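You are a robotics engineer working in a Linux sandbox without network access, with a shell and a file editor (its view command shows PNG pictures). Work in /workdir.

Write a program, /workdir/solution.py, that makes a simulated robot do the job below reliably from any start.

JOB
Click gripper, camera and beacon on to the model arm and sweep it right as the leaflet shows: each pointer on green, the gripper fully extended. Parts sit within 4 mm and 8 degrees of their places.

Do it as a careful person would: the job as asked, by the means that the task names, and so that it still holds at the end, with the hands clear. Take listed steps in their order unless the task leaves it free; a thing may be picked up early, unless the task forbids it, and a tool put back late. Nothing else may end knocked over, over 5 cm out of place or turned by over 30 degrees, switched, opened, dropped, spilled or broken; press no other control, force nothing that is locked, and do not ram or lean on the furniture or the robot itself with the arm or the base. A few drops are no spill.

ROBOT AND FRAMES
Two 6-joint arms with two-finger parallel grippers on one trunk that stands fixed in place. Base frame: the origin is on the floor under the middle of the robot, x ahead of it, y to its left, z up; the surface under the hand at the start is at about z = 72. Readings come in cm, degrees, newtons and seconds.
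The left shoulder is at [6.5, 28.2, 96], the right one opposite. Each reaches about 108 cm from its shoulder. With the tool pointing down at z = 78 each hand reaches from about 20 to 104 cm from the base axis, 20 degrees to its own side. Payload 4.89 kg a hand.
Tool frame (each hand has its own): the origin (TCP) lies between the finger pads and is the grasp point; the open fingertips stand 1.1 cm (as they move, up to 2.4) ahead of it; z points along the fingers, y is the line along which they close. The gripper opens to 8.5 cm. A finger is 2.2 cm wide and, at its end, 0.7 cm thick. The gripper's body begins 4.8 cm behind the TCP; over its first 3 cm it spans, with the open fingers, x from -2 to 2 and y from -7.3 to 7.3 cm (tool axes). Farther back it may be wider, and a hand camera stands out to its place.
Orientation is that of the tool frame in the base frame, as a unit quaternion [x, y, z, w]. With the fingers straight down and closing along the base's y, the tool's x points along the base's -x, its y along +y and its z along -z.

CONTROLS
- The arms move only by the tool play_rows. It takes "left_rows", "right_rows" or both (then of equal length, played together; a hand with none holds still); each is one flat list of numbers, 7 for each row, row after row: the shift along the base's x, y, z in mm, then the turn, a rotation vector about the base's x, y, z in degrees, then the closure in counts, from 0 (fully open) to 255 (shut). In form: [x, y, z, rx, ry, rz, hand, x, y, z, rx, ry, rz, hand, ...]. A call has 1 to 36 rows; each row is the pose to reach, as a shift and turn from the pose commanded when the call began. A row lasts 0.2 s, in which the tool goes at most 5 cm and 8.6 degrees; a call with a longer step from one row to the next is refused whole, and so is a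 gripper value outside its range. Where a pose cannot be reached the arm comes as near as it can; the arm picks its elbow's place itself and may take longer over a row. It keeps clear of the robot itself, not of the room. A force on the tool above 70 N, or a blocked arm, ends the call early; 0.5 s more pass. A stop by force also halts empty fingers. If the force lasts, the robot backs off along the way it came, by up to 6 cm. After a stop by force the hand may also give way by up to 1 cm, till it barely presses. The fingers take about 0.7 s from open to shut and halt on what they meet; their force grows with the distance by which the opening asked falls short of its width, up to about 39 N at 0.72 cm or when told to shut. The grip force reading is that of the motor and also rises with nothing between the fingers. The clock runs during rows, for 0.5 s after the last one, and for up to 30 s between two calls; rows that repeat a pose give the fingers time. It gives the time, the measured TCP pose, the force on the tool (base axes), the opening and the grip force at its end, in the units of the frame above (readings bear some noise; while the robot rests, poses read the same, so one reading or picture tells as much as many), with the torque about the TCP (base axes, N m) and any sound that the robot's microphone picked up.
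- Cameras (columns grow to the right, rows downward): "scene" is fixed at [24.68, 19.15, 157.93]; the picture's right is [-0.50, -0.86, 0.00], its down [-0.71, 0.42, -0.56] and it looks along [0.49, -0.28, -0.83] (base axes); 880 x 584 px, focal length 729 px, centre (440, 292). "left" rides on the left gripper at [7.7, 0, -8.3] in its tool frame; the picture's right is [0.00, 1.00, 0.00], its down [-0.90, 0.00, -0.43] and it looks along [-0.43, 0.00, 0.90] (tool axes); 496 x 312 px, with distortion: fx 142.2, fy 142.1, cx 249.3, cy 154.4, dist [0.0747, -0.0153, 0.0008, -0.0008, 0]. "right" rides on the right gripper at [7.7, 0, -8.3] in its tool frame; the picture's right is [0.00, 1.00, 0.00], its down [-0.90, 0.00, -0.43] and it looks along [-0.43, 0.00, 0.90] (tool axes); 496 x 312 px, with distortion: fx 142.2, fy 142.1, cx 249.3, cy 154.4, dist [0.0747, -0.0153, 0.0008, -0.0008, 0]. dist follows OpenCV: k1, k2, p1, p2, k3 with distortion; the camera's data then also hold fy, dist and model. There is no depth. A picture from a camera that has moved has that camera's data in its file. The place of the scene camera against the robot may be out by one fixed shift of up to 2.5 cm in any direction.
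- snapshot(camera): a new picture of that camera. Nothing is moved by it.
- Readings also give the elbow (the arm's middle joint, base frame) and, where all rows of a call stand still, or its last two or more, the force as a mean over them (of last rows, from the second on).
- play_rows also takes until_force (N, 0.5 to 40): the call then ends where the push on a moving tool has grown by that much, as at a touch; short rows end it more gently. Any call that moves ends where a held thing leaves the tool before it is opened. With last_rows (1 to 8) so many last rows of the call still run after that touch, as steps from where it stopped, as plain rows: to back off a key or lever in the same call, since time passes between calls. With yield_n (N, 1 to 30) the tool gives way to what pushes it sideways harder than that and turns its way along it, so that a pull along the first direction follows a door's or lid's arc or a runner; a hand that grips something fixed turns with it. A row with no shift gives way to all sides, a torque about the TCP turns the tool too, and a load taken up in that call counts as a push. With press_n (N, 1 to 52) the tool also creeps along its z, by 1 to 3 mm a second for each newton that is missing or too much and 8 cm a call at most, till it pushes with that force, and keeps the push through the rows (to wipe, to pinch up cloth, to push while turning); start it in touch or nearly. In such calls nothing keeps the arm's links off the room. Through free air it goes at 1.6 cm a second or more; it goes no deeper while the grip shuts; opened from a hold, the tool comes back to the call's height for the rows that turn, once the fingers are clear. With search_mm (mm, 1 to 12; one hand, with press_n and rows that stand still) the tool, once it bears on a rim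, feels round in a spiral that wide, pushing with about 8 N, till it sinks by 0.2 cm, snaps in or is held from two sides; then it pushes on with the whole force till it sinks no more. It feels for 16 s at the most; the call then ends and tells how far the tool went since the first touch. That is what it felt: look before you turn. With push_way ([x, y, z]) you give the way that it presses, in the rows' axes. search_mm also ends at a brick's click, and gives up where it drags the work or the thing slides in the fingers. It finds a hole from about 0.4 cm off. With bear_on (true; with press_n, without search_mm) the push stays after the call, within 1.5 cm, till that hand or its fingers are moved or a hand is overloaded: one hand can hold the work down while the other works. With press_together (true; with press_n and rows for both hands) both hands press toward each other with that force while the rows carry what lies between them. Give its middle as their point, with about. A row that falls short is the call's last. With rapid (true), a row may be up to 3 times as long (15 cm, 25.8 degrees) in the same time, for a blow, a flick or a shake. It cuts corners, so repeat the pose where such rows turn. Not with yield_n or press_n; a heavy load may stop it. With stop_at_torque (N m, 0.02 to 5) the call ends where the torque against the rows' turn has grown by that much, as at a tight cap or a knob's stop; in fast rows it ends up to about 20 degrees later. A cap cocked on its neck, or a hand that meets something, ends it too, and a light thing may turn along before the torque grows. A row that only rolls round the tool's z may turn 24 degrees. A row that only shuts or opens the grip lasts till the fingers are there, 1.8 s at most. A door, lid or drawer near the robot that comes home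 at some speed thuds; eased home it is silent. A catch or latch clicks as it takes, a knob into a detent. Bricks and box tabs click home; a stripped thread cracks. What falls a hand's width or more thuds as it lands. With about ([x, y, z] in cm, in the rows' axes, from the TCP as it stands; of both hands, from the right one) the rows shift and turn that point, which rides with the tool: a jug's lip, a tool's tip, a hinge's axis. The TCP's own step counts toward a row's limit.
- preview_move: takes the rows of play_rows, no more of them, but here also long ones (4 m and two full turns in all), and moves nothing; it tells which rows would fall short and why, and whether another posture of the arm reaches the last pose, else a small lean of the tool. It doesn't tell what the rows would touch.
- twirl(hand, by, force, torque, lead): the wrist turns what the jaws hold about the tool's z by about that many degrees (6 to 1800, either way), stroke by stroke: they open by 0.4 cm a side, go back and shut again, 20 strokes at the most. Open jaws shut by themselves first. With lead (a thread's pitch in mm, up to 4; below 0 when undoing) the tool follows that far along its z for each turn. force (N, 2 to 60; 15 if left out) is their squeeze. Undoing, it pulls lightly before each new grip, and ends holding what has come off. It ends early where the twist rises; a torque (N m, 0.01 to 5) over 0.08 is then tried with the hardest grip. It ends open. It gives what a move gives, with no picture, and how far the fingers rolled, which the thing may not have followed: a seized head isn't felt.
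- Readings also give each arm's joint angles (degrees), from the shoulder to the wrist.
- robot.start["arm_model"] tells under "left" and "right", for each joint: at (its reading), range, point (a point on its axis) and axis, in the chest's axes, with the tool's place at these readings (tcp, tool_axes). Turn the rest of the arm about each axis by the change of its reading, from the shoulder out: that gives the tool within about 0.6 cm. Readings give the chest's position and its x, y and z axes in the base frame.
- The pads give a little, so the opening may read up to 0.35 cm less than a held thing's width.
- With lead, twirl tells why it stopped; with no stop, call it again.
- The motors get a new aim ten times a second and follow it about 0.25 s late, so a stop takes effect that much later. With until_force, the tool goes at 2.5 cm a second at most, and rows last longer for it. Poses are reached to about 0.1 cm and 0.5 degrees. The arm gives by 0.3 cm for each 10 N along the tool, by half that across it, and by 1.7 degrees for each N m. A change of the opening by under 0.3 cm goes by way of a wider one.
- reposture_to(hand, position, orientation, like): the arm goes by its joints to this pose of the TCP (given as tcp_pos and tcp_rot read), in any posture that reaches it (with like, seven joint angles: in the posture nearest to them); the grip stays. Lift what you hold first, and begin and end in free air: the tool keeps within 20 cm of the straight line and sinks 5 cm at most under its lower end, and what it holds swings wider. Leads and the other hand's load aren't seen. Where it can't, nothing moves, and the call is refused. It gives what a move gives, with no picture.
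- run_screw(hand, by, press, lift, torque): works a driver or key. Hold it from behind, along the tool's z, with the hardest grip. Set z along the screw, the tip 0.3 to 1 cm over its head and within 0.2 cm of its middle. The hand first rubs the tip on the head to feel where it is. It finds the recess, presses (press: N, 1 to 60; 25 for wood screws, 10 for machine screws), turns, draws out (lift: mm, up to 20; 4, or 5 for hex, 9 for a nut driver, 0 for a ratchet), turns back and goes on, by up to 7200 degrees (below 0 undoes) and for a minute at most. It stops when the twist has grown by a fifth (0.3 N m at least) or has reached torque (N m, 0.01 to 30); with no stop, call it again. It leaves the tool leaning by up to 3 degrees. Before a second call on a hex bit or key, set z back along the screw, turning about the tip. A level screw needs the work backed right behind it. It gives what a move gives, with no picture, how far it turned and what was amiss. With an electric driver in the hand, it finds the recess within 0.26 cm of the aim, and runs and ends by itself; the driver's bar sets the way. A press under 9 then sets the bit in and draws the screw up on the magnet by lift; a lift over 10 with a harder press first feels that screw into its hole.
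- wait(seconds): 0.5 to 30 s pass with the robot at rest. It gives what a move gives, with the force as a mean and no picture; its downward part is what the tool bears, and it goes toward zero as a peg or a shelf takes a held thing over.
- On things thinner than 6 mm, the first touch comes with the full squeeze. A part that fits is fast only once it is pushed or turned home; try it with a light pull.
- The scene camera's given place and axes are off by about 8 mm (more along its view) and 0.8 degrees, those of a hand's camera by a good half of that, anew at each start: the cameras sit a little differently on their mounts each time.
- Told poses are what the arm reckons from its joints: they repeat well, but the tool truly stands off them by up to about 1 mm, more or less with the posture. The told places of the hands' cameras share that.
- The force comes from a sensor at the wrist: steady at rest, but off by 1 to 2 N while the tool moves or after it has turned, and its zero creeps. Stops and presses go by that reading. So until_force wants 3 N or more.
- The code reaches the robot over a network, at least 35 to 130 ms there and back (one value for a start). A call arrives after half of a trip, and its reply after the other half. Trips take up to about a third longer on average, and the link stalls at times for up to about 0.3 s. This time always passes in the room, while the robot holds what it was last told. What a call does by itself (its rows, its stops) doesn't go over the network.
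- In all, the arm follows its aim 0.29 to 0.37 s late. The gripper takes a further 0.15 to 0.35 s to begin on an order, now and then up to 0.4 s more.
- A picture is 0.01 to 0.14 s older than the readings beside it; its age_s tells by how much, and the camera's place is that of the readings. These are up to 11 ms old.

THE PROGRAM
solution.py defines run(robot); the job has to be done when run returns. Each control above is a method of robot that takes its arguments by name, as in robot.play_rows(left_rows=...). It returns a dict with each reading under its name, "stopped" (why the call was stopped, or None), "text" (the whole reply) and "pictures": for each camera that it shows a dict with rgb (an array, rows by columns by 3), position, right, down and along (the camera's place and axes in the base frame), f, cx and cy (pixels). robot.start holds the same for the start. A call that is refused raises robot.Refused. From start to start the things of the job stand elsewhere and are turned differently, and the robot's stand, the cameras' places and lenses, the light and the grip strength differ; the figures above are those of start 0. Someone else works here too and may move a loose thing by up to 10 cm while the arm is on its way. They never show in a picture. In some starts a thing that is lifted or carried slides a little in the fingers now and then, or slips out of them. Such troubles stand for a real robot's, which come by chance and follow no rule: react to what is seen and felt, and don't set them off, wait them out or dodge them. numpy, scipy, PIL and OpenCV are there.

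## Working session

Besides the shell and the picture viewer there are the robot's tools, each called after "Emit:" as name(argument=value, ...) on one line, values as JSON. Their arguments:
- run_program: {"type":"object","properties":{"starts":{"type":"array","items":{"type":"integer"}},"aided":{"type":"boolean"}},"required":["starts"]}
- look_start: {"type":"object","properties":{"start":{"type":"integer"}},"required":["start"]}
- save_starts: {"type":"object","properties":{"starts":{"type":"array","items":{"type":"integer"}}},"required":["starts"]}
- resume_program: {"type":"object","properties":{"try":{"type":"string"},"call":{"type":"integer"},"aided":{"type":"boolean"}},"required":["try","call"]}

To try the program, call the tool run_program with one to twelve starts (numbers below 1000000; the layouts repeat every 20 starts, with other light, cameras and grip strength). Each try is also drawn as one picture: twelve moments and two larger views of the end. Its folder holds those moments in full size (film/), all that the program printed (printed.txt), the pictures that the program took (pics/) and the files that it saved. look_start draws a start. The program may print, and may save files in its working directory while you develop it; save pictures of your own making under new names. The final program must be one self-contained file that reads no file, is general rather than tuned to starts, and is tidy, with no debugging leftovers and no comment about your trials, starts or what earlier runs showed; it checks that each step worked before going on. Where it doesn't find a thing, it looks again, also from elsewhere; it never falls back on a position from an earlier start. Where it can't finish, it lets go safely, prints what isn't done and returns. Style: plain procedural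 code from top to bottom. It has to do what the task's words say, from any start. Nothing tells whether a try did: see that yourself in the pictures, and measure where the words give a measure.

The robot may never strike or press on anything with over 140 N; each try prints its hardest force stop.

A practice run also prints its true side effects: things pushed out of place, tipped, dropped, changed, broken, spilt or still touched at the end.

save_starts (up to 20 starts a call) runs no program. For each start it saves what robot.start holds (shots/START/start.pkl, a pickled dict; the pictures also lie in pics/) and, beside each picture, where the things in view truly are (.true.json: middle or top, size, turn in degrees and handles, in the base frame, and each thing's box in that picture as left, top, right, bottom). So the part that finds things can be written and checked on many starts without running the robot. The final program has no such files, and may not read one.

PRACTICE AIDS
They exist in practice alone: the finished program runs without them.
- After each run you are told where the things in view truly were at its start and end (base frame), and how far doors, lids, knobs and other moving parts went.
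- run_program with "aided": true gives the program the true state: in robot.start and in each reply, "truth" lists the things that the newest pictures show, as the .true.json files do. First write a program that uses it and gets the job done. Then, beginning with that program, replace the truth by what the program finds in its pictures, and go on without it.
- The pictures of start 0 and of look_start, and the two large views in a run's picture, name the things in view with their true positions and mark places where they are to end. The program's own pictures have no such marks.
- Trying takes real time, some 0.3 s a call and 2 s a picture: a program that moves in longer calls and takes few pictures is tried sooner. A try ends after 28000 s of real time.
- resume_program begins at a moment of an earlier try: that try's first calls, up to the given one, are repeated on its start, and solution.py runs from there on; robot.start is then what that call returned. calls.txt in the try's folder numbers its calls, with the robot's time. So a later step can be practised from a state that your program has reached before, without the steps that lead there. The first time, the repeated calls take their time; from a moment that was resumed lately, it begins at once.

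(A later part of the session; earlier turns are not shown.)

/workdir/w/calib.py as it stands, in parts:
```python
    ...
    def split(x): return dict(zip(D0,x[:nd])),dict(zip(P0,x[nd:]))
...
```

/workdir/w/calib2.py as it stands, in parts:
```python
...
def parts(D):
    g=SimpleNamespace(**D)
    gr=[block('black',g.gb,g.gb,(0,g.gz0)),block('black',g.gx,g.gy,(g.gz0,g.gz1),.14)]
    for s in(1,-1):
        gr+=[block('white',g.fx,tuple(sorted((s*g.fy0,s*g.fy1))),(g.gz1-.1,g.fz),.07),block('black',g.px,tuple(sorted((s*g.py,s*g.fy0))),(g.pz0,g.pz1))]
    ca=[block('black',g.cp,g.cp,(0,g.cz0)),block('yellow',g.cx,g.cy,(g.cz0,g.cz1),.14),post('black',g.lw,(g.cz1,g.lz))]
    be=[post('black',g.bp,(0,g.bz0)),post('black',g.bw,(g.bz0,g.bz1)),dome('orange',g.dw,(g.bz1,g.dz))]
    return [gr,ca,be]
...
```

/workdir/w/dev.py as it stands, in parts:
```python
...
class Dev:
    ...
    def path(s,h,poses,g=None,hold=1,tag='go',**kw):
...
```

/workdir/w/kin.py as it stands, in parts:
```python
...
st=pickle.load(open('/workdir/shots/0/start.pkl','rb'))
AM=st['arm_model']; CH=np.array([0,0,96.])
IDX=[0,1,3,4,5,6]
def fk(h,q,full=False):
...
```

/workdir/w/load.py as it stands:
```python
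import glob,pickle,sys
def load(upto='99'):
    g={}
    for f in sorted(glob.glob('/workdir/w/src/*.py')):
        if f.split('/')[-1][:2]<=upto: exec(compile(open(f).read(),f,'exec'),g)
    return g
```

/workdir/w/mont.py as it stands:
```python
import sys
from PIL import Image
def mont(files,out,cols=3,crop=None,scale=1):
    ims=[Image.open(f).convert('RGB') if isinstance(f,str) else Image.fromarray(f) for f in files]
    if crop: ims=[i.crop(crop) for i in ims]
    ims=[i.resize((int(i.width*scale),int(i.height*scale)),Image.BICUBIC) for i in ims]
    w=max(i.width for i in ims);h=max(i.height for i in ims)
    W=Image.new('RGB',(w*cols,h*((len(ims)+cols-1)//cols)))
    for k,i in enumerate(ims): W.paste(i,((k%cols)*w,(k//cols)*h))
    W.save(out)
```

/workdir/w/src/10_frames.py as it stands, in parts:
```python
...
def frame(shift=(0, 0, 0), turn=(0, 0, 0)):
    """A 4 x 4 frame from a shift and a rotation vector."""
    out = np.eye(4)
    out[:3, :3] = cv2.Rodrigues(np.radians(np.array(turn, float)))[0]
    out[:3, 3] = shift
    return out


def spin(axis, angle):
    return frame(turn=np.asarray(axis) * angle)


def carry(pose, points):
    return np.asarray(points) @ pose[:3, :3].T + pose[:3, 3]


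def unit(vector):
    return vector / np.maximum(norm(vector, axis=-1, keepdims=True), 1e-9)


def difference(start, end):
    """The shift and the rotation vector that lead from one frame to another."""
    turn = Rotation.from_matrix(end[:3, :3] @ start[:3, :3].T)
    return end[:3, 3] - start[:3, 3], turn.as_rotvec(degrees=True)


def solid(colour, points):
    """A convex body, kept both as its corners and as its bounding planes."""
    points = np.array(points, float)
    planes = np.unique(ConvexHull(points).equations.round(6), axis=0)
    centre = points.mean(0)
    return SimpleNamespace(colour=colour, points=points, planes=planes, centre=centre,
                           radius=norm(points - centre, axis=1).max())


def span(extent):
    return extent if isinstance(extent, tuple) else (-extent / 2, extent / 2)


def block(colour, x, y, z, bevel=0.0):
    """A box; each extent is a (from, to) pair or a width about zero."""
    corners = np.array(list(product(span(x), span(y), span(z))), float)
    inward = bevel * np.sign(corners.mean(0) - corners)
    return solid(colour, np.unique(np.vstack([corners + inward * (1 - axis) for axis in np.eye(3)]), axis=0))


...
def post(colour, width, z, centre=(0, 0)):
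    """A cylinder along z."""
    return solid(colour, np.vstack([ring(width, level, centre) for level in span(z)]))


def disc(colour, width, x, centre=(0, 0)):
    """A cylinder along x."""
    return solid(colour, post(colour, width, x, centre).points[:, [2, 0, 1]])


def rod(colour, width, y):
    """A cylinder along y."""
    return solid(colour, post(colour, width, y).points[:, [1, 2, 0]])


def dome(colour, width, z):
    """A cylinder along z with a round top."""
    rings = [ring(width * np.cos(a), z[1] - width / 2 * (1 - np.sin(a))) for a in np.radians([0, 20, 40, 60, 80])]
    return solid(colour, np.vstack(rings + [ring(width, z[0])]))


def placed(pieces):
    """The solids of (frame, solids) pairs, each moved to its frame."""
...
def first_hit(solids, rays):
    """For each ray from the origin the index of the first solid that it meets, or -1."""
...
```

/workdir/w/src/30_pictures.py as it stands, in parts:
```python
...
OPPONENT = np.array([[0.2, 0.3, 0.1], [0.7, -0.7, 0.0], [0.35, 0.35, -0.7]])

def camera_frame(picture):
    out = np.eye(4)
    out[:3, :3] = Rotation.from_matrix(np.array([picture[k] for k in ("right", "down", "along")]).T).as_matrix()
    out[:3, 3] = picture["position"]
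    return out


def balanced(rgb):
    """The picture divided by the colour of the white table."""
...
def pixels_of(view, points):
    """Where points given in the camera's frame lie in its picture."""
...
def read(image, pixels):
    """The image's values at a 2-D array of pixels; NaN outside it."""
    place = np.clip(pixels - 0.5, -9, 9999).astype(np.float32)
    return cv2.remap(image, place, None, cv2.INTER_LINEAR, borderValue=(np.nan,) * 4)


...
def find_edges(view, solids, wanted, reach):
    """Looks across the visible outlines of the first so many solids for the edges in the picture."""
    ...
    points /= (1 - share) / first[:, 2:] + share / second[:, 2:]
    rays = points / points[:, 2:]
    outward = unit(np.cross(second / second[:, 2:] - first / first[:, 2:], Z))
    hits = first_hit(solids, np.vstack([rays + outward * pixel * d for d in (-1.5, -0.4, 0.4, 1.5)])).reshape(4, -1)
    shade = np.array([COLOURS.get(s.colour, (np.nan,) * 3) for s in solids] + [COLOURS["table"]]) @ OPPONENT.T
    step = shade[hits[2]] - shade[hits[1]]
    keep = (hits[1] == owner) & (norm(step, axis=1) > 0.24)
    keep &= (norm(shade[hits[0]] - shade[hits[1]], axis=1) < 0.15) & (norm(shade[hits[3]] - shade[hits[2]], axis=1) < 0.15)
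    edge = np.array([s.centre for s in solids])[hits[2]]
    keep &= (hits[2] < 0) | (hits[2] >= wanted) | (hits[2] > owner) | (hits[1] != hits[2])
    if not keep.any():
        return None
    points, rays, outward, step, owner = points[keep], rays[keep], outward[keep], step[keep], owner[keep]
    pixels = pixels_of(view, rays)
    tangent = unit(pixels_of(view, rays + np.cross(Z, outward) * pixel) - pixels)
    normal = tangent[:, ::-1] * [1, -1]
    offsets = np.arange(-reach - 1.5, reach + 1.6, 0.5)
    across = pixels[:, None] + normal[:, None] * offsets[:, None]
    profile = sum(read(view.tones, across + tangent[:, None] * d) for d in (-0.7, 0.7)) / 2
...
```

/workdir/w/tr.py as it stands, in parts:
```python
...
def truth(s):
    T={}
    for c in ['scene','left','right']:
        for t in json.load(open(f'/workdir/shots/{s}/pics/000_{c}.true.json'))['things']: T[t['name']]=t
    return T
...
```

```bash
cd /workdir/w/src
cat > 00_head.py <<'E'
"""Clicks three parts on to a model arm and sets its joints as its leaflet shows.

Everything is found with the hand cameras: colours give a rough place, and outlines fitted to the
edges in close pictures give the exact one. Lengths are in cm, angles in degrees, frames 4 x 4.
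"""
from functools import lru_cache
from itertools import combinations, product
from types import SimpleNamespace

import cv2
import numpy as np
from numpy.linalg import inv, norm
from scipy.spatial import ConvexHull
from scipy.spatial.transform import Rotation


class Stuck(Exception):
    """A step cannot be carried out."""


E
python - <<'E'
s=open('30_pictures.py').read()
s=s.replace('''    edge = np.array([s.centre for s in solids])[hits[2]]
    keep &= (hits[2] < 0) | (hits[2] >= wanted) | (hits[2] > owner) | (hits[1] != hits[2])
''','')
open('30_pictures.py','w').write(s.rstrip()+'\n\n\n')
s=open('10_frames.py').read()
s=s.replace('''def difference(start, end):''','''def dot(a, b):
    return (a * b).sum(-1)


def difference(start, end):''')
s=s.replace('''def solid(colour, points):''','''def straight(start, end, step=1.0):
    """Frames along the line between two frames, about a step apart."""
    shift, turn = difference(start, end)
    count = int(max(norm(shift) / step, norm(turn) / (3 * step))) + 1
    return [frame(start[:3, 3] + shift * k / count, turn * k / count) @ frame(-start[:3, 3]) @ start
            for k in range(1, count + 1)]


def solid(colour, points):''')
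open('10_frames.py','w').write(s.rstrip()+'\n\n\n')
E
cat > 20_things.py <<'E'
# ---------------------------------------------------------------- the model arm, its parts and the robot's hand

def dial(width):
    return [disc("grey", width - 0.05, 1.56), disc("blue", width, (0.78, 1.69)), disc("blue", width, (-1.69, -0.78)),
            disc("white", width - 0.21, (-1.72, -1.69)), disc("red", 0.78, (-1.93, -1.69))]


def mirrored(body):
    return [body, solid(body.colour, body.points * [-1, -1, 1])]


UPPER_TUBE, FOREARM_TUBE = rod("grey", 2.3, (0, 9.5)), rod("grey", 2.13, (0, 8.5))
BARREL, COLLAR = post("grey", 2.1, (0, 3.77)), post("green", 2.38, (3.77, 4.8))
# The solids of base, turret, upper arm, forearm, wrist and slide, each in its link's frame.
LINKS = [
    [block("grey", (-8, 7), (-29.5, 7.5), (0, 1.2)), block("white", 10, (-28, -15.85), (1.2, 17.85)),
     disc("black", 5.75, (-5.2, -4), (-21.55, 9.43)), post("grey", 6.8, (1.2, 1.8)), post("blue", 4.69, (1.8, 6)),
     post("black", 2.33, (1.2, 2.2), (-4.8, 4.5)),
     *[post("black", 0.9, (1.2, 1.38), screw) for screw in product((-7.11, 6.12), (6.59, -28.64))]],
    [post("grey", 4.98, (6, 7.35)), *mirrored(block("blue", (0.77, 1.6), 2.2, (7.35, 10.5)))],
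    [*dial(4.27), UPPER_TUBE],
    [*dial(3.88), FOREARM_TUBE],
    [*dial(3.51), BARREL, block("black", 2.1, (1.95, 4.04), (1.71, 2.59)), block("black", 2.1, (0.8, 1.95), (1.71, 1.98))],
    [COLLAR, block("grey", 0.9, 0.9, (4.8, 5.6))],
]
# Coloured spots by which the model is first found: colour, link, place.
LANDMARKS = [("blue", 0, (0, 0, 4)), ("black", 0, (-4.8, 4.5, 2)), ("black", 0, (-5.2, -21.55, 9.43)),
             ("blue", 2, (0, 0, 0)), ("blue", 3, (0, 0, 0)), ("blue", 4, (0, 0, 0)), ("green", 5, (0, 0, 4.4))]
# Joint k carries link k + 1. The model comes packed flat; on green, the joints stand at GOAL.
JOINTS = ["turret", "shoulder", "elbow", "wrist", "slide"]
PACKED = np.array([-45.0, 0.0, 0.0, 90.0, 0.0])
GOAL = np.array([0.0, 105.0, 45.0, 45.0, 3.0])
TOLERANCE = np.array([2.5, 3.0, 3.0, 3.5, 0.14])
LEAFLET_ORDER = ["turret", "elbow", "wrist", "shoulder", "slide"]

# A part's frame lies in its foot. It is pinched between two heights of its axis (band); widths gives its
# width for each roll of the hand, and it fits its seat again after each turn by symmetry.
PARTS = {
    "gripper": SimpleNamespace(
        solids=[block("black", 2.15, 2.15, (0, 1)), block("black", 2.15, 2.96, (1, 2.22), 0.14),
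                *mirrored(block("white", 1, (0.9, 1.33), (2.12, 4.4), 0.07)),
                *mirrored(block("black", 0.82, (0.79, 0.9), (3.3, 4.3)))],
        colour="black", middle=1.4, band=(1.35, 2.22), widths={0: 2.96, 90: 2.15, 180: 2.96, 270: 2.15},
        symmetry=180, link=5, seat=frame((0, 0, 4.8)), depth=0.8),
    "camera": SimpleNamespace(
        solids=[block("black", 1, 1, (0, 0.62)), block("yellow", 2.17, 1.95, (0.62, 2.8), 0.14),
                post("black", 1.46, (2.8, 3.78))],
        colour="yellow", middle=1.8, band=(1.35, 2.8), widths={0: 1.95, 90: 2.17, 180: 1.95, 270: 2.17},
        symmetry=180, link=4, seat=frame((0, 3, 2)), depth=0.6),
    "beacon": SimpleNamespace(
        solids=[post("black", 1.25, (0, 1)), post("black", 2.33, (1, 1.6)), dome("orange", 2.13, (1.6, 3.85))],
        colour="orange", middle=2.6, band=(1.62, 2.8), widths=dict.fromkeys(range(0, 360, 30), 2.13),
        symmetry=30, link=0, seat=frame((-4.8, 4.5, 1.2)), depth=1.0),
}
# The leaflet leans back from its lower edge, which lies along y.
LEAFLET_WIDTH, LEAFLET_TOP = 42.0, np.array([13.5, 0.0, 26.5])
FULLY_OPEN = 8.5


def link_frames(base, joints):
    turret = base @ spin(Z, joints[0])
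    upper = turret @ frame((0, 0, 10.5), X * joints[1])
    fore = upper @ frame((0, 9.5, 0), X * joints[2])
    wrist = fore @ frame((0, 8.5, 0), X * (joints[3] - 90))
    return np.array([base, turret, upper, fore, wrist, wrist @ frame(Z * joints[4])])


def fingertip(opening):
    """How far the fingertips stand ahead of the TCP."""
    return 1.1 + 0.93 * (np.sqrt(5.715 ** 2 - (opening / 2 - 0.5) ** 2) - 4.31)


@lru_cache(maxsize=None)
def hand_solids(opening):
    """Pads, fingers, palm and boxes of the hand in the tool frame."""
    tip, side = fingertip(opening), opening / 2
    linkage = [(side + 0.2, tip - 3.8), (side + 3.2, tip - 4.3), (7.3, -7.5), (6.5, -9.5), (0.7, -8)]
    return [*mirrored(block("black", 2.2, (side, side + 0.7), (tip - 3.75, tip))),
            *mirrored(block("hand", 1.5, (side + 0.7, side + 1.6), (tip - 3.9, tip - 0.6))),
            *mirrored(solid("hand", [(x, y, z) for x in (-1.95, 1.95) for y, z in linkage])),
            block("hand", 4, 7.4, (-8, -4.8)), block("hand", (-5.2, -3), 4, (-12.3, -8))]


@lru_cache(maxsize=None)
def hand_balls(opening):
    """The hand as rows of x, y, z and radius, with a margin on all but the fingers."""
    balls = [(0, 0, z, 4.8) for z in (-11, -15, -19)] + [(x, 0, -9.8, 3.4) for x in (4.5, 8.2)]
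    for body, margin in zip(hand_solids(opening), (0, 0, 0, 0, 0.05, 0.05, 0.4, 0.6)):
        points = np.vstack([np.linspace(a, b, int(norm(b - a) / 0.6) + 2) for a, b in combinations(body.points, 2)])
        points = points[np.argsort(-norm(points - body.centre, axis=1))]
        points = points[np.unique((points / (0.6 + 6 * min(margin, 0.15))).round(), axis=0, return_index=True)[1]]
        balls += [(*point, margin) for point in points]
    return np.array(balls)


E
cat > 40_arms.py <<'E'
# ---------------------------------------------------------------- the robot's reach and clearance

def measure_arm(start, side):
    """The link lengths of one of the robot's arms."""
    model = start["arm_model"][side]
    foot, shoulder, _, elbow, knuckle, bent, flange = np.array(model["point"])
    across, link = np.array(model["axis"][1]), np.array(model["axis"][5])
    wrist = bent + link * dot(flange - bent, link)
    return SimpleNamespace(foot=foot + start["chest position"], upper=norm(np.cross(elbow - shoulder, across)),
                           fore=norm(np.cross(knuckle - elbow, across)), offset=dot(bent - foot, across),
                           link=norm(wrist - bent), hand=norm(model["tcp"] - wrist))


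def posture(arm, tools):
    """The arm's heading, rise, bend, pitch, swing and roll (radians) for tool frames; NaN out of reach."""
    along = tools[..., :3, 2]
    wrist = tools[..., :3, 3] - arm.hand * along - arm.foot
    with np.errstate(invalid="ignore"):
        heading = np.arctan2(wrist[..., 1], wrist[..., 0]) - np.arcsin(arm.offset / norm(wrist[..., :2], axis=-1))
        ahead = np.cos(heading)[..., None] * X + np.sin(heading)[..., None] * Y
        side = np.cross(Z, ahead)
        link = unit(np.cross(along, side))
        knuckle = wrist - arm.link * link - arm.offset * side
        bend = np.arccos((dot(knuckle, knuckle) - arm.upper ** 2 - arm.fore ** 2) / (2 * arm.upper * arm.fore))
        rise = (np.arctan2(knuckle[..., 2], dot(knuckle, ahead))
                + np.arctan2(arm.fore * np.sin(bend), arm.upper + arm.fore * np.cos(bend)))
        return np.stack([heading, rise, bend, np.arctan2(link[..., 2], dot(link, ahead)), np.arcsin(dot(along, side)),
                         np.arctan2(dot(tools[..., :3, 1], link), -dot(tools[..., :3, 0], link))], -1)


def skeleton(arm, angles):
    """The tool frames of postures, and points along the forearm and wrist."""
    heading, rise, bend, pitch, swing, roll = np.moveaxis(angles, -1, 0)[..., None]
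    ahead = np.cos(heading) * X + np.sin(heading) * Y
    side = np.cross(Z, ahead)
    elbow = arm.foot + arm.upper * (np.cos(rise) * ahead + np.sin(rise) * Z)
    knuckle = elbow + arm.fore * (np.cos(rise - bend) * ahead + np.sin(rise - bend) * Z)
    link = np.cos(pitch) * ahead + np.sin(pitch) * Z
    bent = knuckle + arm.offset * side
    wrist = bent + arm.link * link
    along = np.cos(swing) * np.cross(side, link) + np.sin(swing) * side
    closing = np.sin(roll) * link + np.cos(roll) * np.cross(link, along)
    tools = np.broadcast_to(np.eye(4), angles.shape[:-1] + (4, 4)).copy()
    tools[..., :3, :] = np.stack([np.cross(closing, along), closing, along, wrist + arm.hand * along], -1)
    bones = [np.linspace(elbow, knuckle, 7), np.linspace(knuckle, bent, 3), np.linspace(bent, wrist + 2 * link, 3)]
    return tools, np.moveaxis(np.concatenate(bones), 0, -2)


def strain(arm, tools):
    """How awkward tool frames are for the arm; infinite where it cannot hold them."""
    _, _, bend, pitch, swing, roll = np.moveaxis(np.degrees(posture(arm, tools)), -1, 0)
    loads = np.maximum([(34 - bend) / 19, (bend - 135) / 20, (abs(swing) - 35) / 30, (abs(roll) - 135) / 33,
                        (pitch - 45) / 40, (-pitch - 20) / 35], 0)
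    return np.where((loads <= 1).all(0), (loads ** 2).sum(0), np.inf)


def least_gap(points, radii, solids):
    """The least distance, up to 4 cm, from each set of balls to the solids."""
    flat, radii = points.reshape(-1, 3), np.broadcast_to(radii, points.shape[:-1]).ravel()
    gaps, squares, limit = np.full(len(flat), 4.0), dot(flat, flat), radii + 4
    low, high = flat.min(0), flat.max(0)
    for body in solids:
        if norm(body.centre - np.clip(body.centre, low, high)) < body.radius + limit.max():
            near = np.flatnonzero(squares - 2 * flat @ body.centre + body.centre @ body.centre < (body.radius + limit) ** 2)
            outside = (body.planes[:, :3] @ flat[near].T + body.planes[:, 3:]).max(0)
            gaps[near] = np.minimum(gaps[near], outside - radii[near])
    return gaps.reshape(points.shape[:-1]).min(-1)


def clearance(arm, tools, balls, solids):
    """The least distance from the solids to the arm and the balls that ride on the tool, for each tool frame."""
    tools = np.asarray(tools)
    points = balls[:, :3] @ tools[..., :3, :3].swapaxes(-1, -2) + tools[..., None, :3, 3]
    bones = skeleton(arm, posture(arm, tools))[1]
    if not np.isfinite(bones).all():
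        return np.full(tools.shape[:-2], -np.inf)
    return np.minimum(least_gap(points, balls[:, 3], solids), least_gap(bones, 6.8, solids))


def model_solids(cell, without=()):
    """The solids of each link with the parts that sit on it."""
    links = [list(solids) for solids in LINKS]
    for name in cell.seated:
        links[PARTS[name].link] += placed([(PARTS[name].seat, PARTS[name].solids)])
    return [[s for s in solids if not any(s is other for other in without)] for solids in links]


def loose_solids(cell, but=None):
    return placed([(pose, PARTS[name].solids) for name, pose in cell.loose.items() if name != but])


def obstacles(cell, but=None):
    """Everything known to stand in the way, but for one loose part."""
    out = [block("table", (15, 150), 240, (cell.table - 20, cell.table))] + cell.leaflet + loose_solids(cell, but)
    if cell.base is not None:
        out += placed(zip(link_frames(cell.base, cell.joints), model_solids(cell)))
    return out


E
cat > 50_moves.py <<'E'
# ---------------------------------------------------------------- moving

def take_readings(cell, reply):
    cell.reply = reply
    for side, hand in cell.hands.items():
        hand.tool = frame(reply[side + "_tcp_pos"], Rotation.from_quat(reply[side + "_tcp_rot"]).as_rotvec(degrees=True))
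        hand.opening, hand.force = reply[side + "_opening"], np.array(reply[side + "_ft_force"])


def follow(cell, hand, tools, **options):
    """Plays tool frames as rows and rests on the last one. False if the move was stopped."""
    tools = list(tools) + [tools[-1]]
    for first in range(0, len(tools), 26):
        stretch = tools[first:first + 26]
        rows = [float(value) for shift, turn in (difference(hand.aim, tool) for tool in stretch)
                for value in (*shift * 10, *turn, hand.closure)]
        take_readings(cell, cell.robot.play_rows(**{hand.side + "_rows": rows}, **options))
        if cell.reply["stopped"]:
            hand.aim = hand.tool
            return False
        hand.aim = stretch[-1]
    return True


def move(cell, hand, goal, step=1.0, **options):
    return follow(cell, hand, straight(hand.aim, goal, step), **options)


def set_opening(hand, opening):
    """The fingers go to this opening with the next move."""
    hand.closure = int(np.clip((8.53 - opening) / 0.0336, 0, 255))


def work_fingers(cell, hand, opening):
    set_opening(hand, opening)
    follow(cell, hand, [hand.aim] * 3)


def arrived(hand):
    """Whether the tool stands where it was sent; if it does not, its aim is taken from where it stands."""
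    shift, turn = difference(hand.tool, hand.aim)
    if norm(shift) < 0.25 and norm(turn) < 1.2:
        return True
    hand.aim = hand.tool
    return False


def swept(arm, stations):
    """Tool frames one row apart along the arm's joint motions from station to station."""
    angles = posture(arm, np.array(stations))
    fine = np.vstack([np.linspace(a, b, 60) for a, b in zip(angles, angles[1:])])
    tools = skeleton(arm, fine)[0]
    steps = np.diff(tools, axis=0)
    rows = np.maximum(norm(steps[:, :3, 3], axis=1) / 2.6, norm(steps[:, :3, :3], axis=(1, 2)) / 0.13)
    ends = np.r_[0, np.cumsum(rows + 1e-9)]
    speed = np.arange(int(ends[-1]) + 4)
    speed = np.minimum(np.minimum(speed + 1, speed[::-1] + 1), 3)
    marks = np.cumsum(speed) / speed.sum() * ends[-1]
    return skeleton(arm, np.array([np.interp(marks, ends, column) for column in fine.T]).T)[0]


def load_balls(hand):
    """The hand's balls at its wider opening, with the part that it holds."""
    balls = hand_balls(round(max(hand.opening, 8.53 - 0.0336 * hand.closure), 1))
    if hand.held:
        points = carry(hand.hold, np.vstack([s.points for s in PARTS[hand.held].solids]))
        balls = np.vstack([balls, np.c_[points, np.full(len(points), 0.1)]])
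    return balls


def route(cell, hand, goal):
    """A way to the goal that keeps clear of everything, lifted at either end as far as is needed."""
    solids, balls = obstacles(cell), load_balls(hand)
    ends = np.array([hand.aim, goal])
    tight = np.minimum(clearance(hand.arm, ends, balls, solids), 2.5)
    inward = unit((hand.arm.foot - ends[:, :3, 3]) * [1, 1, 0])
    lifts = [(0, 0), (4, 0), (4, 3), (9, 0), (9, 6), (16, 9), (25, 15)]
    for pair in sorted(product(lifts, lifts), key=np.sum):
        over = [frame(Z * up + way * back) @ end for (up, back), way, end in zip(pair, inward, ends)]
        if np.isfinite(posture(hand.arm, np.array([*ends, *over]))).all():
            tools = swept(hand.arm, [ends[0], *over, ends[1]])
            away = norm(tools[:, None, :3, 3] - ends[:, :3, 3], axis=-1)
            if (clearance(hand.arm, tools, balls, solids) > np.minimum((tight + 0.2 * away).min(1), 2.5) - 0.3).all():
                return list(tools)
    return None


def travel(cell, hand, goal):
    """Goes to a goal through free air. False if there is no way, or the move was stopped."""
    tools = route(cell, hand, goal)
    if tools is None or not follow(cell, hand, tools):
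        return False
    return arrived(hand) or (norm(goal - hand.aim) < 2 and move(cell, hand, goal) and arrived(hand))


def park(cell, hand):
    home = frame(hand.arm.foot + (36, 5 * np.sign(hand.arm.foot[1]), 12), Y * 180)
    if norm(hand.aim - home) > 1 and not any(travel(cell, hand, home) for _ in range(2)):
        raise Stuck(f"the {hand.side} hand finds no way back")


E
cd ..; python - <<'E'
from load import *
globals().update({k:v for k,v in load('50').items() if k[:2]!='__'})
import kin,time
st=kin.st
for side in('left','right'):
    arm=measure_arm(st,side); print(arm)
    for q in [np.array([10,30,60,100,70,40.]),np.array([-20,40,25,140,120,-100.])]:
        P,A=kin.fk(side,q); T=np.eye(4);T[:3,:3]=A;T[:3,3]=P
        a=posture(arm,T); print(q,np.degrees(a).round(1),np.abs(skeleton(arm,a)[0]-T).max(),strain(arm,T))
print(len(hand_balls(3.8)),len(hand_balls(8.5)))
E
```

```text
namespace(foot=array([ 5.99, 42.02, 96.01]), upper=np.float64(42.502294924410286), fore=np.float64(39.19734604775891), offset=np.float64(-13.403469), link=np.float64(9.997517610370714), hand=np.float64(24.200001292538524))
[ 10.  30.  60. 100.  70.  40.] [-10.  60.  60.  10. -20. -40.] 4.5650467797031524e-06 0.0
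[ -20.   40.   25.  140.  120. -100.] [ 20.  50.  25.  75.  30. 100.] 4.56648244551161e-06 0.7848742697309821
namespace(foot=array([  5.99, -41.98,  96.01]), upper=np.float64(42.50301724813082), fore=np.float64(39.20093323755547), offset=np.float64(13.394165999999998), link=np.float64(9.999354302788804), hand=np.float64(24.199052609921676))
[ 10.  30.  60. 100.  70.  40.] [10. 60. 60. 10. 20. 40.] 5.389564802271707e-05 0.0
[ -20.   40.   25.  140.  120. -100.] [ -20.    50.    24.9   75.   -30.  -100. ] 5.3886929336499634e-05 0.7896015875681947
706 656
```

```bash
cd /workdir/w/src
cat > 60_finding.py <<'E'
# ---------------------------------------------------------------- finding things in pictures

def make_view(hand, picture):
    image = balanced(picture["rgb"])
    return SimpleNamespace(hand=hand, lens=picture, image=image, tones=(image @ OPPONENT.T).astype(np.float32),
                           told=camera_frame(picture), opening=round(min(hand.opening, FULLY_OPEN), 1))


def snapshot(cell, hand):
    return make_view(hand, cell.robot.snapshot(camera=hand.side)["pictures"][hand.side])


def from_base(view):
    """The base frame as the camera sees it, with the error of the camera's mount taken out."""
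    return inv(view.told @ view.hand.mount_error)


def from_tool(view):
    return inv(view.hand.mount @ view.hand.mount_error)


def own_hand(view, with_load=True):
    """The solids of the hand that carries the camera, and of what it holds, in the camera's frame."""
    pieces = [(from_tool(view), hand_solids(view.opening))]
    if view.hand.held and with_load:
        pieces.append((from_tool(view) @ view.hand.hold, PARTS[view.hand.held].solids))
    return placed(pieces)


def known_solids(cell, view, but=None):
    """The model and the loose parts in the camera's frame."""
    things = placed(zip(link_frames(cell.base, cell.joints), model_solids(cell))) + loose_solids(cell, but)
    return placed([(from_base(view), things)])


def fit(views, bodies, frames_at, backdrops, spread, reaches):
    """Moves bodies until their outlines lie on the edges in the views.

    frames_at(change, view) gives the bodies' frames in the camera's frame, and spread tells how large each
    number of the change is likely to be. Returns the change, and the share of the outlines that matches."""
    spread = np.array(spread, float)
    change, match = np.zeros(len(spread)), 0.0
    body_of = np.array([k for k, solids in enumerate(bodies) for _ in solids])
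    for reach in reaches:
        misses, weights = [], []
        for view, backdrop in zip(views, backdrops):
            frames = np.array([frames_at(change + step, view) for step in np.vstack([0 * spread, np.diag(spread) / 100])])
            edges = find_edges(view, placed(zip(frames[0], bodies)) + backdrop, len(body_of), reach)
            if edges is not None:
                moves = (frames @ inv(frames[0]))[:, body_of[edges.owner], :3]
                points = dot(moves[..., :3], edges.points[:, None]) + moves[..., 3]
                misses.append(dot(pixels_of(view, points) - edges.pixels, edges.normal))
                weights.append(edges.weight)
        if not misses:
            return change, 0.0
        misses, weights = np.hstack(misses), np.hstack(weights)
        miss, slopes, step = misses[0], (misses[1:] - misses[0]).T * 100, 0 * spread
        for _ in range(6):
            trust = slopes.T * weights / (1 + ((miss + slopes @ step) / (0.35 * reach)) ** 2) / max(1, reach / 2) ** 2
            step = np.linalg.solve(trust @ slopes + np.eye(len(spread)), -trust @ miss - change / spread)
        change = change + step * spread
        match = dot(weights, np.exp(-((miss + slopes @ step) / 0.8) ** 2)) / (len(miss) + 10)
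    return change, match


def changed_model(cell, change):
    return frame(change[:3]) @ cell.base @ spin(Z, change[3]), cell.joints + change[4:9]


def fit_model(cell, views, slack, reaches):
    """Fits the model's place and joints, given how far off they may be. False if its outlines are not there."""
    def frames_at(change, view):
        return from_base(view) @ link_frames(*changed_model(cell, change))

    backdrops = [own_hand(view) + placed([(from_base(view), loose_solids(cell))]) for view in views]
    spread = slack * np.array([1, 1, 0.5, 3, 5, 5, 5, 7, 0.6])
    change, match = fit(views, model_solids(cell), frames_at, backdrops, spread, reaches)
    if match > MATCH:
        cell.base, cell.joints = changed_model(cell, change)
        cell.table = cell.base[2, 3]
    return match > MATCH


def fit_mount(cell, hand, views):
    """Finds how the hand's camera truly sits, from the model seen from several sides and from the finger pads."""
    def frames_at(change, view):
        error = inv(frame(change[9:12], change[12:]))
        return [*(error @ from_base(view) @ link_frames(*changed_model(cell, change))), error @ from_tool(view)]

    pads = hand_solids(views[0].opening)[:2]
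    backdrops = [own_hand(view)[2:] + placed([(from_base(view), loose_solids(cell))]) for view in views]
    spread = [0.7, 0.7, 0.5, 2, 3, 3, 3, 4, 0.3, 0.3, 0.3, 0.4, 0.6, 0.6, 0.6]
    change, match = fit(views, model_solids(cell) + [pads], frames_at, backdrops, spread, (8, 6, 4, 3, 2, 1.5))
    if match > MATCH:
        cell.base, cell.joints = changed_model(cell, change)
        cell.table = cell.base[2, 3]
        hand.mount_error, hand.calibrated = hand.mount_error @ frame(change[9:12], change[12:]), True
    return match > MATCH


def fit_part(cell, name, pose, views, spread, reaches):
    """Fits a part from a first guess of its frame. Returns the frame and how well it matches."""
    middle = frame(carry(pose, Z * PARTS[name].middle))

    def moved(change):
        return middle @ frame(change[:3], change[3:]) @ inv(middle) @ pose

    backdrops = [own_hand(view) + known_solids(cell, view, name) for view in views]
    change, match = fit(views, [PARTS[name].solids], lambda change, view: [from_base(view) @ moved(change)],
                        backdrops, spread, reaches)
    return moved(change), match


def resting_poses(name, spot, lying):
    """The ways in which a part can stand, or lie, with its middle over a spot of the table."""
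    part = PARTS[name]
    corners = np.vstack([s.points for s in part.solids]) - Z * part.middle
    rolls = (0, 90) if part.symmetry > 90 else (0,)
    turns = [spin(X, 90) @ spin(Z, roll) for roll in rolls] if lying else [np.eye(4)]
    return [frame(spot - Z * carry(turn, corners)[:, 2].min(), Z * yaw) @ turn @ frame(-Z * part.middle)
            for turn in turns for yaw in range(0, 360 if lying else part.symmetry, 30)]


def fit_resting(cell, name, spot, views):
    """The frame of a part that stands or lies near a spot, or None."""
    results = []
    for lying in (False, True):
        rough = [fit_part(cell, name, pose, views, (0.8, 0.8, 0.5, 1, 1, 20), (7, 5, 3, 2))
                 for pose in resting_poses(name, spot, lying)]
        results += [fit_part(cell, name, pose, views, (0.3, 0.3, 0.2, 1.5, 1.5, 8), (2, 1.5, 1.5))
                    for pose, _ in sorted(rough, key=lambda result: -result[1])[:3]]
        pose, match = max(results, key=lambda result: result[1])
        if match > (MATCH if lying else GOOD_MATCH):
            return pose
    return None


def uncovered(view, solids):
    """A picture that is 1 where none of the solids (in the camera's frame) is seen, and NaN where one is."""
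    rows, columns = view.image.shape[:2]
    lens = view.lens
    pixels = np.stack(np.meshgrid(np.arange(1.0, columns, 2), np.arange(1.0, rows, 2)), -1)
    matrix = np.array([[lens["f"], 0, lens["cx"]], [0, lens["fy"], lens["cy"]], [0, 0, 1]])
    rays = cv2.undistortPoints(pixels.reshape(-1, 1, 2), matrix, np.array(lens["dist"]))[:, 0]
    hits = first_hit(solids, np.c_[rays, np.ones(len(rays))]).reshape(pixels.shape[:2]) >= 0
    covered = cv2.resize(cv2.dilate(hits.astype(np.uint8), np.ones((5, 5))), (columns, rows))
    return np.where(covered, np.nan, 1).astype(np.float32)


def showing(view, colour):
    """1 where the picture has this colour, else 0. Plain is the bare table."""
    hue, strength, light = cv2.split(cv2.cvtColor(view.image, cv2.COLOR_RGB2HSV))
    if colour == "black":
        return (light < 0.36) & (strength * light < 0.09)
    if colour == "plain":
        return (light > 0.65) & (strength < 0.2) & (abs(cv2.blur(light, (2, 2)) - cv2.blur(light, (9, 9))) < 0.035)
    low, high, least = HUES[colour]
    return (hue > low) & (hue < high) & (strength > least) & (light > 0.2)


def layers(views, images, points):
    """What each view's image shows at a 2-D array of points of the room."""
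    return np.array([read(image, pixels_of(view, carry(from_base(view), points))) for view, image in zip(views, images)])


def colour_map(views, masks, colour, height):
    """For each cell of the map, the share of the views that see the colour there at this height."""
    seen = layers(views, [showing(view, colour) * mask for view, mask in zip(views, masks)], MAP + Z * height)
    return np.nansum(seen, 0) / np.maximum(np.isfinite(seen).sum(0), 2)


def blobs(share, size):
    """Keeps the spots of about this size in a map and drops the wide patches."""
    return cv2.GaussianBlur(share, (0, 0), size / 3 / CELL) - 1.5 * cv2.GaussianBlur(share, (0, 0), 1.6 * size / CELL)


def find_model(cell, views):
    """Tries every place and heading of the model against its coloured spots, and fits the best one."""
    masks = [uncovered(view, own_hand(view)) for view in views]
    frames = link_frames(np.eye(4), cell.joints)
    spots = [carry(frames[link], place) for _, link, place in LANDMARKS]
    maps = [np.sqrt(blobs(colour_map(views, masks, mark[0], cell.table + spot[2]), 3).clip(0))
            for mark, spot in zip(LANDMARKS, spots)]
    best = 0
    for yaw in range(0, 360, 2):
        shifts = carry(spin(Z, yaw), spots)[:, :2] / CELL
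        score = sum(np.roll(share, -shift.round().astype(int), (0, 1)) for share, shift in zip(maps, shifts))
        if score.max() > best:
            best, base = score.max(), frame(MAP[np.unravel_index(score.argmax(), score.shape)] + Z * cell.table, Z * yaw)
    if best > 0:
        before, cell.base = cell.base, base
        if fit_model(cell, views, 0.5, (6, 4, 3, 2, 2)):
            return True
        cell.base = before
    return False


def find_spots(cell, name, views):
    """The likeliest spots of the table for a part, by its colour."""
    part = PARTS[name]
    masks = [uncovered(view, own_hand(view) + [s for s in known_solids(cell, view, name) if s.colour not in ("grey", "white")])
             for view in views]
    score = blobs(colour_map(views, masks, part.colour, cell.table + part.middle), 2.2)
    spots = []
    while len(spots) < 3 and score.max() > 0.1:
        spots.append(MAP[np.unravel_index(score.argmax(), score.shape)] + Z * cell.table)
        score[norm((MAP - spots[-1])[..., :2], axis=-1) < 5] = 0
    return spots


def find_leaflet(cell, views):
    """The leaflet as an obstacle: the leaning plane on which all views agree about the print. None if there is none."""
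    inks = []
    for view in views:
        light = view.image.mean(2)
        ink = cv2.morphologyEx(light, cv2.MORPH_BLACKHAT, np.ones((7, 7))).clip(0, 0.35)
        inks.append((cv2.GaussianBlur(ink, (0, 0), 1.2) - cv2.GaussianBlur(ink, (0, 0), 5))
                    * uncovered(view, own_hand(view) + known_solids(cell, view)))
    along = np.arange(-45, 45, 0.6)
    sheet = along[:, None, None] * Y + np.linspace(0.15, 0.95, 30)[:, None] * LEAFLET_TOP
    window = int(LEAFLET_WIDTH / 0.6) - 3

    def agreement(place):
        pose = frame((place[0], cell.base[1, 3] + 20, cell.table), Z * place[1])
        seen = layers(views, inks, carry(pose, sheet))
        pairs = (np.nansum(seen, 0) ** 2 - np.nansum(seen ** 2, 0)) / np.maximum(np.isfinite(seen).sum(0), 2) ** 2
        sums = np.convolve(pairs.mean(1), np.ones(window) / window, "valid")
        return sums.max(), pose @ frame(Y * (along[sums.argmax()] + 0.3 * window))

    rough = max(product(np.arange(65, 115, 1.5), range(-40, 41, 4)), key=lambda place: agreement(place)[0])
    score, pose = max((agreement(np.add(rough, step)) for step in product((-1, -0.5, 0, 0.5, 1), range(-3, 4))),
                      key=lambda result: result[0])
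    side = [(-0.8, 0, 0), LEAFLET_TOP + (-0.4, 0, 0.8), LEAFLET_TOP + (7, 0, 0.8), (20.5, 0, 0)]
    corners = [corner + Y * end for corner in side for end in span(LEAFLET_WIDTH + 6)]
    return [solid("white", carry(pose, corners))] if score > 1e-5 else None


E
python - <<'E'
s=open('30_pictures.py').read()
s=s.replace('''

def camera_frame''','''# The range of hue and the least saturation by which a colour is told.
HUES = {"orange": (8, 33, 0.6), "yellow": (35, 62, 0.55), "green": (95, 165, 0.4), "blue": (190, 240, 0.22)}
# The shares of an outline that must match for a thing to count as found, and as surely found.
MATCH, GOOD_MATCH = 0.45, 0.7
# A map of the ground within the robot's reach.
CELL = 0.4
MAP = np.stack(np.meshgrid(np.arange(30, 112, CELL), np.arange(-62, 62, CELL), 0.0, indexing="ij"), -1)[:, :, 0]


def camera_frame''',1)
open('30_pictures.py','w').write(s)
E
cat > 70_looking.py <<'E'
# ---------------------------------------------------------------- looking about

def use(cell, hand):
    """Makes this the working hand: the other one is parked, and its camera is calibrated."""
    for other in cell.hands.values():
        if other is not hand:
            park(cell, other)
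    cell.hand = hand
    for _ in range(3):
        if not hand.calibrated and not fit_mount(cell, hand, look(cell, model_middle(cell), 20, 6)):
            survey(cell)
    if not hand.calibrated:
        raise Stuck(f"the {hand.side} camera does not make out the model")


def model_middle(cell):
    return link_frames(cell.base, cell.joints)[[2, 3, 5], :3, 3].mean(0)


def look(cell, target, distance, count, views=()):
    """Adds views of a point, taken by the working hand from different sides, until there are so many."""
    hand, views, solids = cell.hand, list(views), obstacles(cell)
    if not hand.held:
        set_opening(hand, FULLY_OPEN)
    ways = np.array(list(product(range(0, 360, 30), (12, 32, 52), range(0, 360, 90), (1, 1.25, 1.7))))
    eyes = np.array([frame(target, Z * heading) @ spin(Y, 180 - slant) @ frame(-Z * distance * far, Z * twist)
                     for heading, slant, twist, far in ways])
    tools = eyes @ inv(hand.mount)
    costs = strain(hand.arm, tools) + 2.5 * (ways[:, 3] - 1) + cell.random.uniform(0, 0.1, len(ways))
    costs += 2 * np.maximum(tools[:, 2, 2] + 0.75, 0)
    while len(views) < count and np.isfinite(costs).any():
        effort = abs(posture(hand.arm, tools) - posture(hand.arm, hand.aim)).max(1)
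        alike = sum(np.maximum(eyes[:, :3, 2] @ view.told[:3, 2] - 0.6, 0) * 8
                    + np.maximum(eyes[:, :3, 0] @ view.told[:3, 0], 0) * (count > 3) for view in views)
        best = np.argmin(np.nan_to_num(costs + 0.6 * effort + alike, nan=np.inf))
        costs[best] = np.inf
        sight = np.linspace(eyes[best, :3, 3], target - 5 * eyes[best, :3, 2], 12)
        if (clearance(hand.arm, tools[best], load_balls(hand), solids) > 2.5 and least_gap(sight, 0, solids) > 0.5
                and travel(cell, hand, tools[best])):
            views.append(snapshot(cell, hand))
    if not views:
        raise Stuck("there is no place to look from")
    return views


def survey(cell):
    """Looks over the whole table from high up, and finds the model and the leaflet. Returns the views."""
    hand = cell.hand
    side = np.sign(hand.arm.foot[1])
    for attempt in range(3):
        shift = np.array([-4, -9 * side, 2]) * attempt + cell.random.uniform(-1.5, 1.5, 3) * [1, 1, 0]
        stations = [(60, 36, 104, 5), (62, 12, 104, 5), (60, -12, 104, 5), (66, -4, 104, 45), (66, 16, 104, 45), (66, 36, 104, 45)]
        views = [snapshot(cell, hand) for x, y, z, lean in stations
                 if travel(cell, hand, frame(shift + (x, y * side, z), Y * (180 - lean)))]
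        if views and find_model(cell, views):
            cell.leaflet = find_leaflet(cell, views) or cell.leaflet
            if cell.leaflet:
                cell.overview = views
                return views
    raise Stuck("the model or its leaflet is nowhere to be seen")


def look_at_model(cell, views=(), count=2):
    """Measures the model anew with the working hand, and searches for it if it has been moved."""
    for attempt in range(3):
        views = look(cell, model_middle(cell), 20, count, views)
        if fit_model(cell, views, 0.4, (7, 5, 3, 2, 1.5)):
            return views
        if attempt or not find_model(cell, views):
            survey(cell)
        views = ()
    raise Stuck("the model cannot be made out")


def look_at_part(cell, name, spot):
    """Measures a loose part that should be near a spot. False if it is not there."""
    for _ in range(3):
        views = look(cell, spot + Z * 2, 17, 3)
        found = find_spots(cell, name, views)
        for place in sorted(found, key=lambda place: norm(place - spot) > 3):
            pose = fit_resting(cell, name, place, views) if norm(place - spot) < 3 else None
            if pose is not None:
                cell.loose[name] = pose
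                return True
        found = [place for place in found if 3 <= norm(place - spot) < 25]
        if not found:
            break
        spot = found[0]
    return False


def locate(cell, name):
    """Measures a loose part where it was last seen, or else searches the table for it."""
    spots = [cell.loose[name][:3, 3] * [1, 1, 0] + Z * cell.table] if name in cell.loose else []
    for attempt in range(4):
        if attempt:
            cell.loose.pop(name, None)
            spots = find_spots(cell, name, survey(cell))
        if any(look_at_part(cell, name, spot) for spot in spots):
            return
    raise Stuck(f"the {name} is nowhere to be seen")


def begin(robot):
    """The state of the work: the hands, and what is known of the things on the table."""
    cell = SimpleNamespace(robot=robot, hands={}, table=72.0, base=None, joints=PACKED, leaflet=[], loose={},
                           seated=[], overview=[], random=np.random.default_rng(0))
    for side in ("left", "right"):
        cell.hands[side] = SimpleNamespace(side=side, arm=measure_arm(robot.start, side), closure=0, held=None,
                                           hold=None, mount_error=np.eye(4), calibrated=False)
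    take_readings(cell, robot.start)
    for side, hand in cell.hands.items():
        hand.aim, hand.mount = hand.tool, inv(hand.tool) @ camera_frame(robot.start["pictures"][side])
    cell.hand = cell.hands["left"]
    return cell


def take_stock(cell):
    """Finds the model, the leaflet and, roughly, the parts."""
    park(cell, cell.hands["right"])
    views = survey(cell)
    for name in reversed(PARTS):
        for spot in find_spots(cell, name, views)[:1]:
            cell.loose[name] = frame(spot)
    use(cell, cell.hand)


E
cat > ../devrun.py <<'E'
"""dev wrapper: records replies, logs estimates against truth"""
import pickle,time,traceback,sys,os,numpy as np
sys.path.insert(0,'/workdir/w')
class Rec:
    def __init__(s,robot):
        s._r=robot; s.start=robot.start; s.Refused=robot.Refused; s.f=open('log.pkl','wb'); pickle.dump(('start',{},robot.start),s.f); s.truth={}; s.n=0; s.note(robot.start)
    def note(s,r):
        s.truth.update({t['name']:t for t in r.get('truth') or []})
    def __getattr__(s,name):
        def call(**kw):
            r=getattr(s._r,name)(**kw); s.n+=1; pickle.dump((name,kw,r),s.f); s.f.flush(); s.note(r)
            if r.get('stopped') or r.get('heard'): print('   [%d]'%s.n,str(r.get('stopped'))[:70],r.get('heard'))
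            return r
        return call
class End(BaseException): pass
class Replay:
    class Refused(Exception): pass
    def __init__(s,run,stop=10**9):
        import glob
        s.dir=glob.glob(f'/workdir/runs/{run:03d}_*')[0]
        s.f=open(s.dir+'/log.pkl','rb'); s.start=pickle.load(s.f)[2]; s.truth={}; s.n=0; s.stop=stop; s.note(s.start)
    note=Rec.note
    def __getattr__(s,name):
        def call(**kw):
            try: n,k,r=pickle.load(s.f)
            except EOFError: raise End('log ends')
            s.n+=1
            if n!=name or s.n>s.stop: raise End(f'diverged at {s.n}: {n} vs {name}')
            s.note(r)
            if r.get('stopped') or r.get('heard'): print('   [%d]'%s.n,str(r.get('stopped'))[:70],r.get('heard'))
            return r
        return call
def entries(run):
    import glob
    f=open(glob.glob(f'/workdir/runs/{run:03d}_*')[0]+'/log.pkl','rb')
    while True:
        try: yield pickle.load(f)
        except EOFError: return
E
cat > /workdir/solution.py <<'E'
import sys; sys.path.insert(0,'/workdir/w')
from load import load
from devrun import *
def run(robot):
    g=load('70'); from types import SimpleNamespace; G=SimpleNamespace(**g)
    np.set_printoptions(precision=2,suppress=True,linewidth=200)
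    fit0=g['fit']
    def fit(*a):
        r=fit0(*a)
        if len(a[1])>1: print('  fit',r[0],round(r[1],2))
        return r
    g['fit']=fit
    rec=Rec(robot); cell=G.begin(rec); t=time.process_time()
    try:
        G.take_stock(cell)
        print(cell.base[:3,3],cell.joints,time.process_time()-t,rec.n)
        print(cell.leaflet[0].points.mean(0),{k:v[:3,3] for k,v in cell.loose.items()})
        for n in G.PARTS:
            G.locate(cell,n); p=cell.loose[n]; print(n,p[:3,3],np.degrees(np.arctan2(p[1,0],p[0,0])).round(1),p[:3,2],time.process_time()-t,rec.n)
    except Exception: traceback.print_exc(file=sys.stdout)
E
```

```text
(no output)
```

Emit:
run_program(starts=[0], aided=true)

```text
start 0: the program ran to its end; ended at 87 s after 39 calls; force stops 0; side effects: none; picture: runs/011_start0/film.png
truly, at the start (base frame, cm): beacon middle [61.7, 14.3, 73.9], turned -30.0 degrees; model gripper middle [62.5, 3.1, 74.2], turned -49.0 degrees; model camera middle [77.6, 5.2, 73.9], turned 107.0 degrees; turret middle [72.5, -13.7, 81.0], turned to -45.0 degrees (shut -45.0, open 0.0); upper arm middle [77.8, -8.4, 82.5], turned to -90.0 degrees (shut -90.0, open 45.0); slide middle [85.2, -1.0, 86.9], slid to -0.0 (shut 0.0, open 3.0); forearm middle [84.0, -2.2, 82.5], turned to -0.0 degrees (shut 0.0, open 110.0); wrist middle [85.8, -0.4, 84.7], turned to 90.0 degrees (shut -30.0, open 90.0); parts block middle [74.6, 2.9, 72.6], turned -75.0 degrees; arm leaflet middle [96.9, 9.8, 85.3], turned -75.0 degrees
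truly, at the end (base frame, cm): beacon middle [61.7, 14.3, 73.9], turned -30.0 degrees; model gripper middle [62.5, 3.1, 74.2], turned -49.0 degrees; model camera middle [77.6, 5.2, 73.9], turned 107.0 degrees; upper arm middle [77.8, -8.4, 82.5], turned to -90.0 degrees (shut -90.0, open 45.0); slide middle [85.2, -1.0, 86.9], slid to -0.0 (shut 0.0, open 3.0); forearm middle [84.0, -2.2, 82.5], turned to -0.0 degrees (shut 0.0, open 110.0); wrist middle [85.8, -0.4, 84.7], turned to 90.0 degrees (shut -30.0, open 90.0); turret middle [72.5, -13.7, 81.0], turned to -45.0 degrees (shut -45.0, open 0.0); parts block middle [74.6, 2.9, 72.6], turned -75.0 degrees; arm leaflet middle [96.9, 9.8, 85.3], turned -75.0 degrees
truly, parts that move: turret turns from -45 (shut) to 0 (open) degrees: -45 at the start, -45 to -45 on the way, -45 at the end; upper arm turns from -90 (shut) to 45 (open) degrees: -90 at the start, -90 to -90 on the way, -90 at the end; slide slides from 0 (shut) to 30 (open) mm: -0 at the start, -0 to -0 on the way, -0 at the end; forearm turns from 0 (shut) to 110 (open) degrees: -0 at the start, -0 to -0 on the way, -0 at the end; wrist turns from -30 (shut) to 90 (open) degrees: 90 at the start, 90 to 90 on the way, 90 at the end
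  fit [-0.07 -0.34  0.2   0.9  -0.77  0.3   0.26 -1.81  0.08] 0.42
  fit [-0.01 -0.29  0.15  0.08  0.49  0.69  0.03 -0.65  0.13] 0.46
  fit [ 0.5  -0.23 -0.18  0.13 -0.56 -0.95  0.21  0.7  -0.02  0.03  0.23  1.    0.75 -0.35 -0.22] 0.66
[ 72.49 -13.73  71.97] [-45.06  -0.26   0.25  90.05   0.11] 5.268987635 39
[100.23  12.2   85.8 ] {'beacon': array([61.6 , 14.8 , 72.15]), 'camera': array([77.2 ,  5.6 , 72.15]), 'gripper': array([105.6 , -62.  ,  72.15])}
Traceback (most recent call last):
  File "solution.py", line 19, in run
    G.locate(cell,n); p=cell.loose[n]; print(n,p[:3,3],np.degrees(np.arctan2(p[1,0],p[0,0])).round(1),p[:3,2],time.process_time()-t,rec.n)
    ~~~~~~~~^^^^^^^^
  File "/workdir/w/src/70_looking.py", line 99, in locate
    if any(look_at_part(cell, name, spot) for spot in spots):
       ~~~^^^^^^^^^^^^^^^^^^^^^^^^^^^^^^^^^^^^^^^^^^^^^^^^^^
  File "/workdir/w/src/70_looking.py", line 99, in <genexpr>
    if any(look_at_part(cell, name, spot) for spot in spots):
           ~~~~~~~~~~~~^^^^^^^^^^^^^^^^^^
  File "/workdir/w/src/70_looking.py", line 78, in look_at_part
    views = look(cell, spot + Z * 2, 17, 3)
  File "/workdir/w/src/70_looking.py", line 42, in look
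    raise Stuck("there is no place to look from")
Stuck: there is no place to look from
```

```bash
cd /workdir/w; cat > rp.py <<'E'
from load import load
from devrun import *
from types import SimpleNamespace
from mont import mont
import cv2
np.set_printoptions(precision=2,suppress=True,linewidth=200)
def overlay(G,v,solids,n,k=3,box=None,reach=2,centre=None):
    e=G.find_edges(v,solids,n,reach)
    im=np.clip(v.image*200,0,255).astype(np.uint8); im=cv2.resize(im,None,fx=k,fy=k,interpolation=cv2.INTER_CUBIC)
    if e is not None:
        for q in G.pixels_of(v,e.points): cv2.circle(im,tuple(int(c*k) for c in q),0,(255,255,0),-1)
        for q,w,o in zip(e.pixels,e.weight,e.offset): cv2.circle(im,tuple(int(c*k) for c in q),1 if k>3 else 0,(255,0,255) if w>.3 and abs(o)<.7 else (0,200,255) if w<=.3 else (255,0,0),-1)
    if box:
        c=centre if centre is not None else np.median(e.pixels,0) if e is not None else (248,156)
        c=np.clip(np.array(c).astype(int),(box//2,box//2),(496-box//2,312-box//2)); im=im[(c[1]-box//2)*k:(c[1]+box//2)*k,(c[0]-box//2)*k:(c[0]+box//2)*k]
    return im
def watch(g,keep):
    fit0=g['fit']
    def fit(views,bodies,frames_at,backdrops,spread,reaches):
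        r=fit0(views,bodies,frames_at,backdrops,spread,reaches)
        keep.append(SimpleNamespace(views=views,n=sum(map(len,bodies)),change=r[0],match=r[1],solids=[g['placed'](zip(frames_at(r[0],v),bodies))+b for v,b in zip(views,backdrops)]))
        return r
    g['fit']=fit
E
cat > t.py <<'E'
from rp import *
g=load('70'); keep=[]; watch(g,keep); G=SimpleNamespace(**g)
rec=Replay(11); cell=G.begin(rec); G.take_stock(cell)
f=keep[-1]; mont([overlay(G,v,s,f.n,k=2) for v,s in zip(f.views,f.solids)],'a.png',cols=2)
f=keep[-2]; mont([overlay(G,v,s,f.n,k=2) for v,s in zip(f.views,f.solids)],'b.png',cols=2)
E
python t.py
```

```text
(no output)
```

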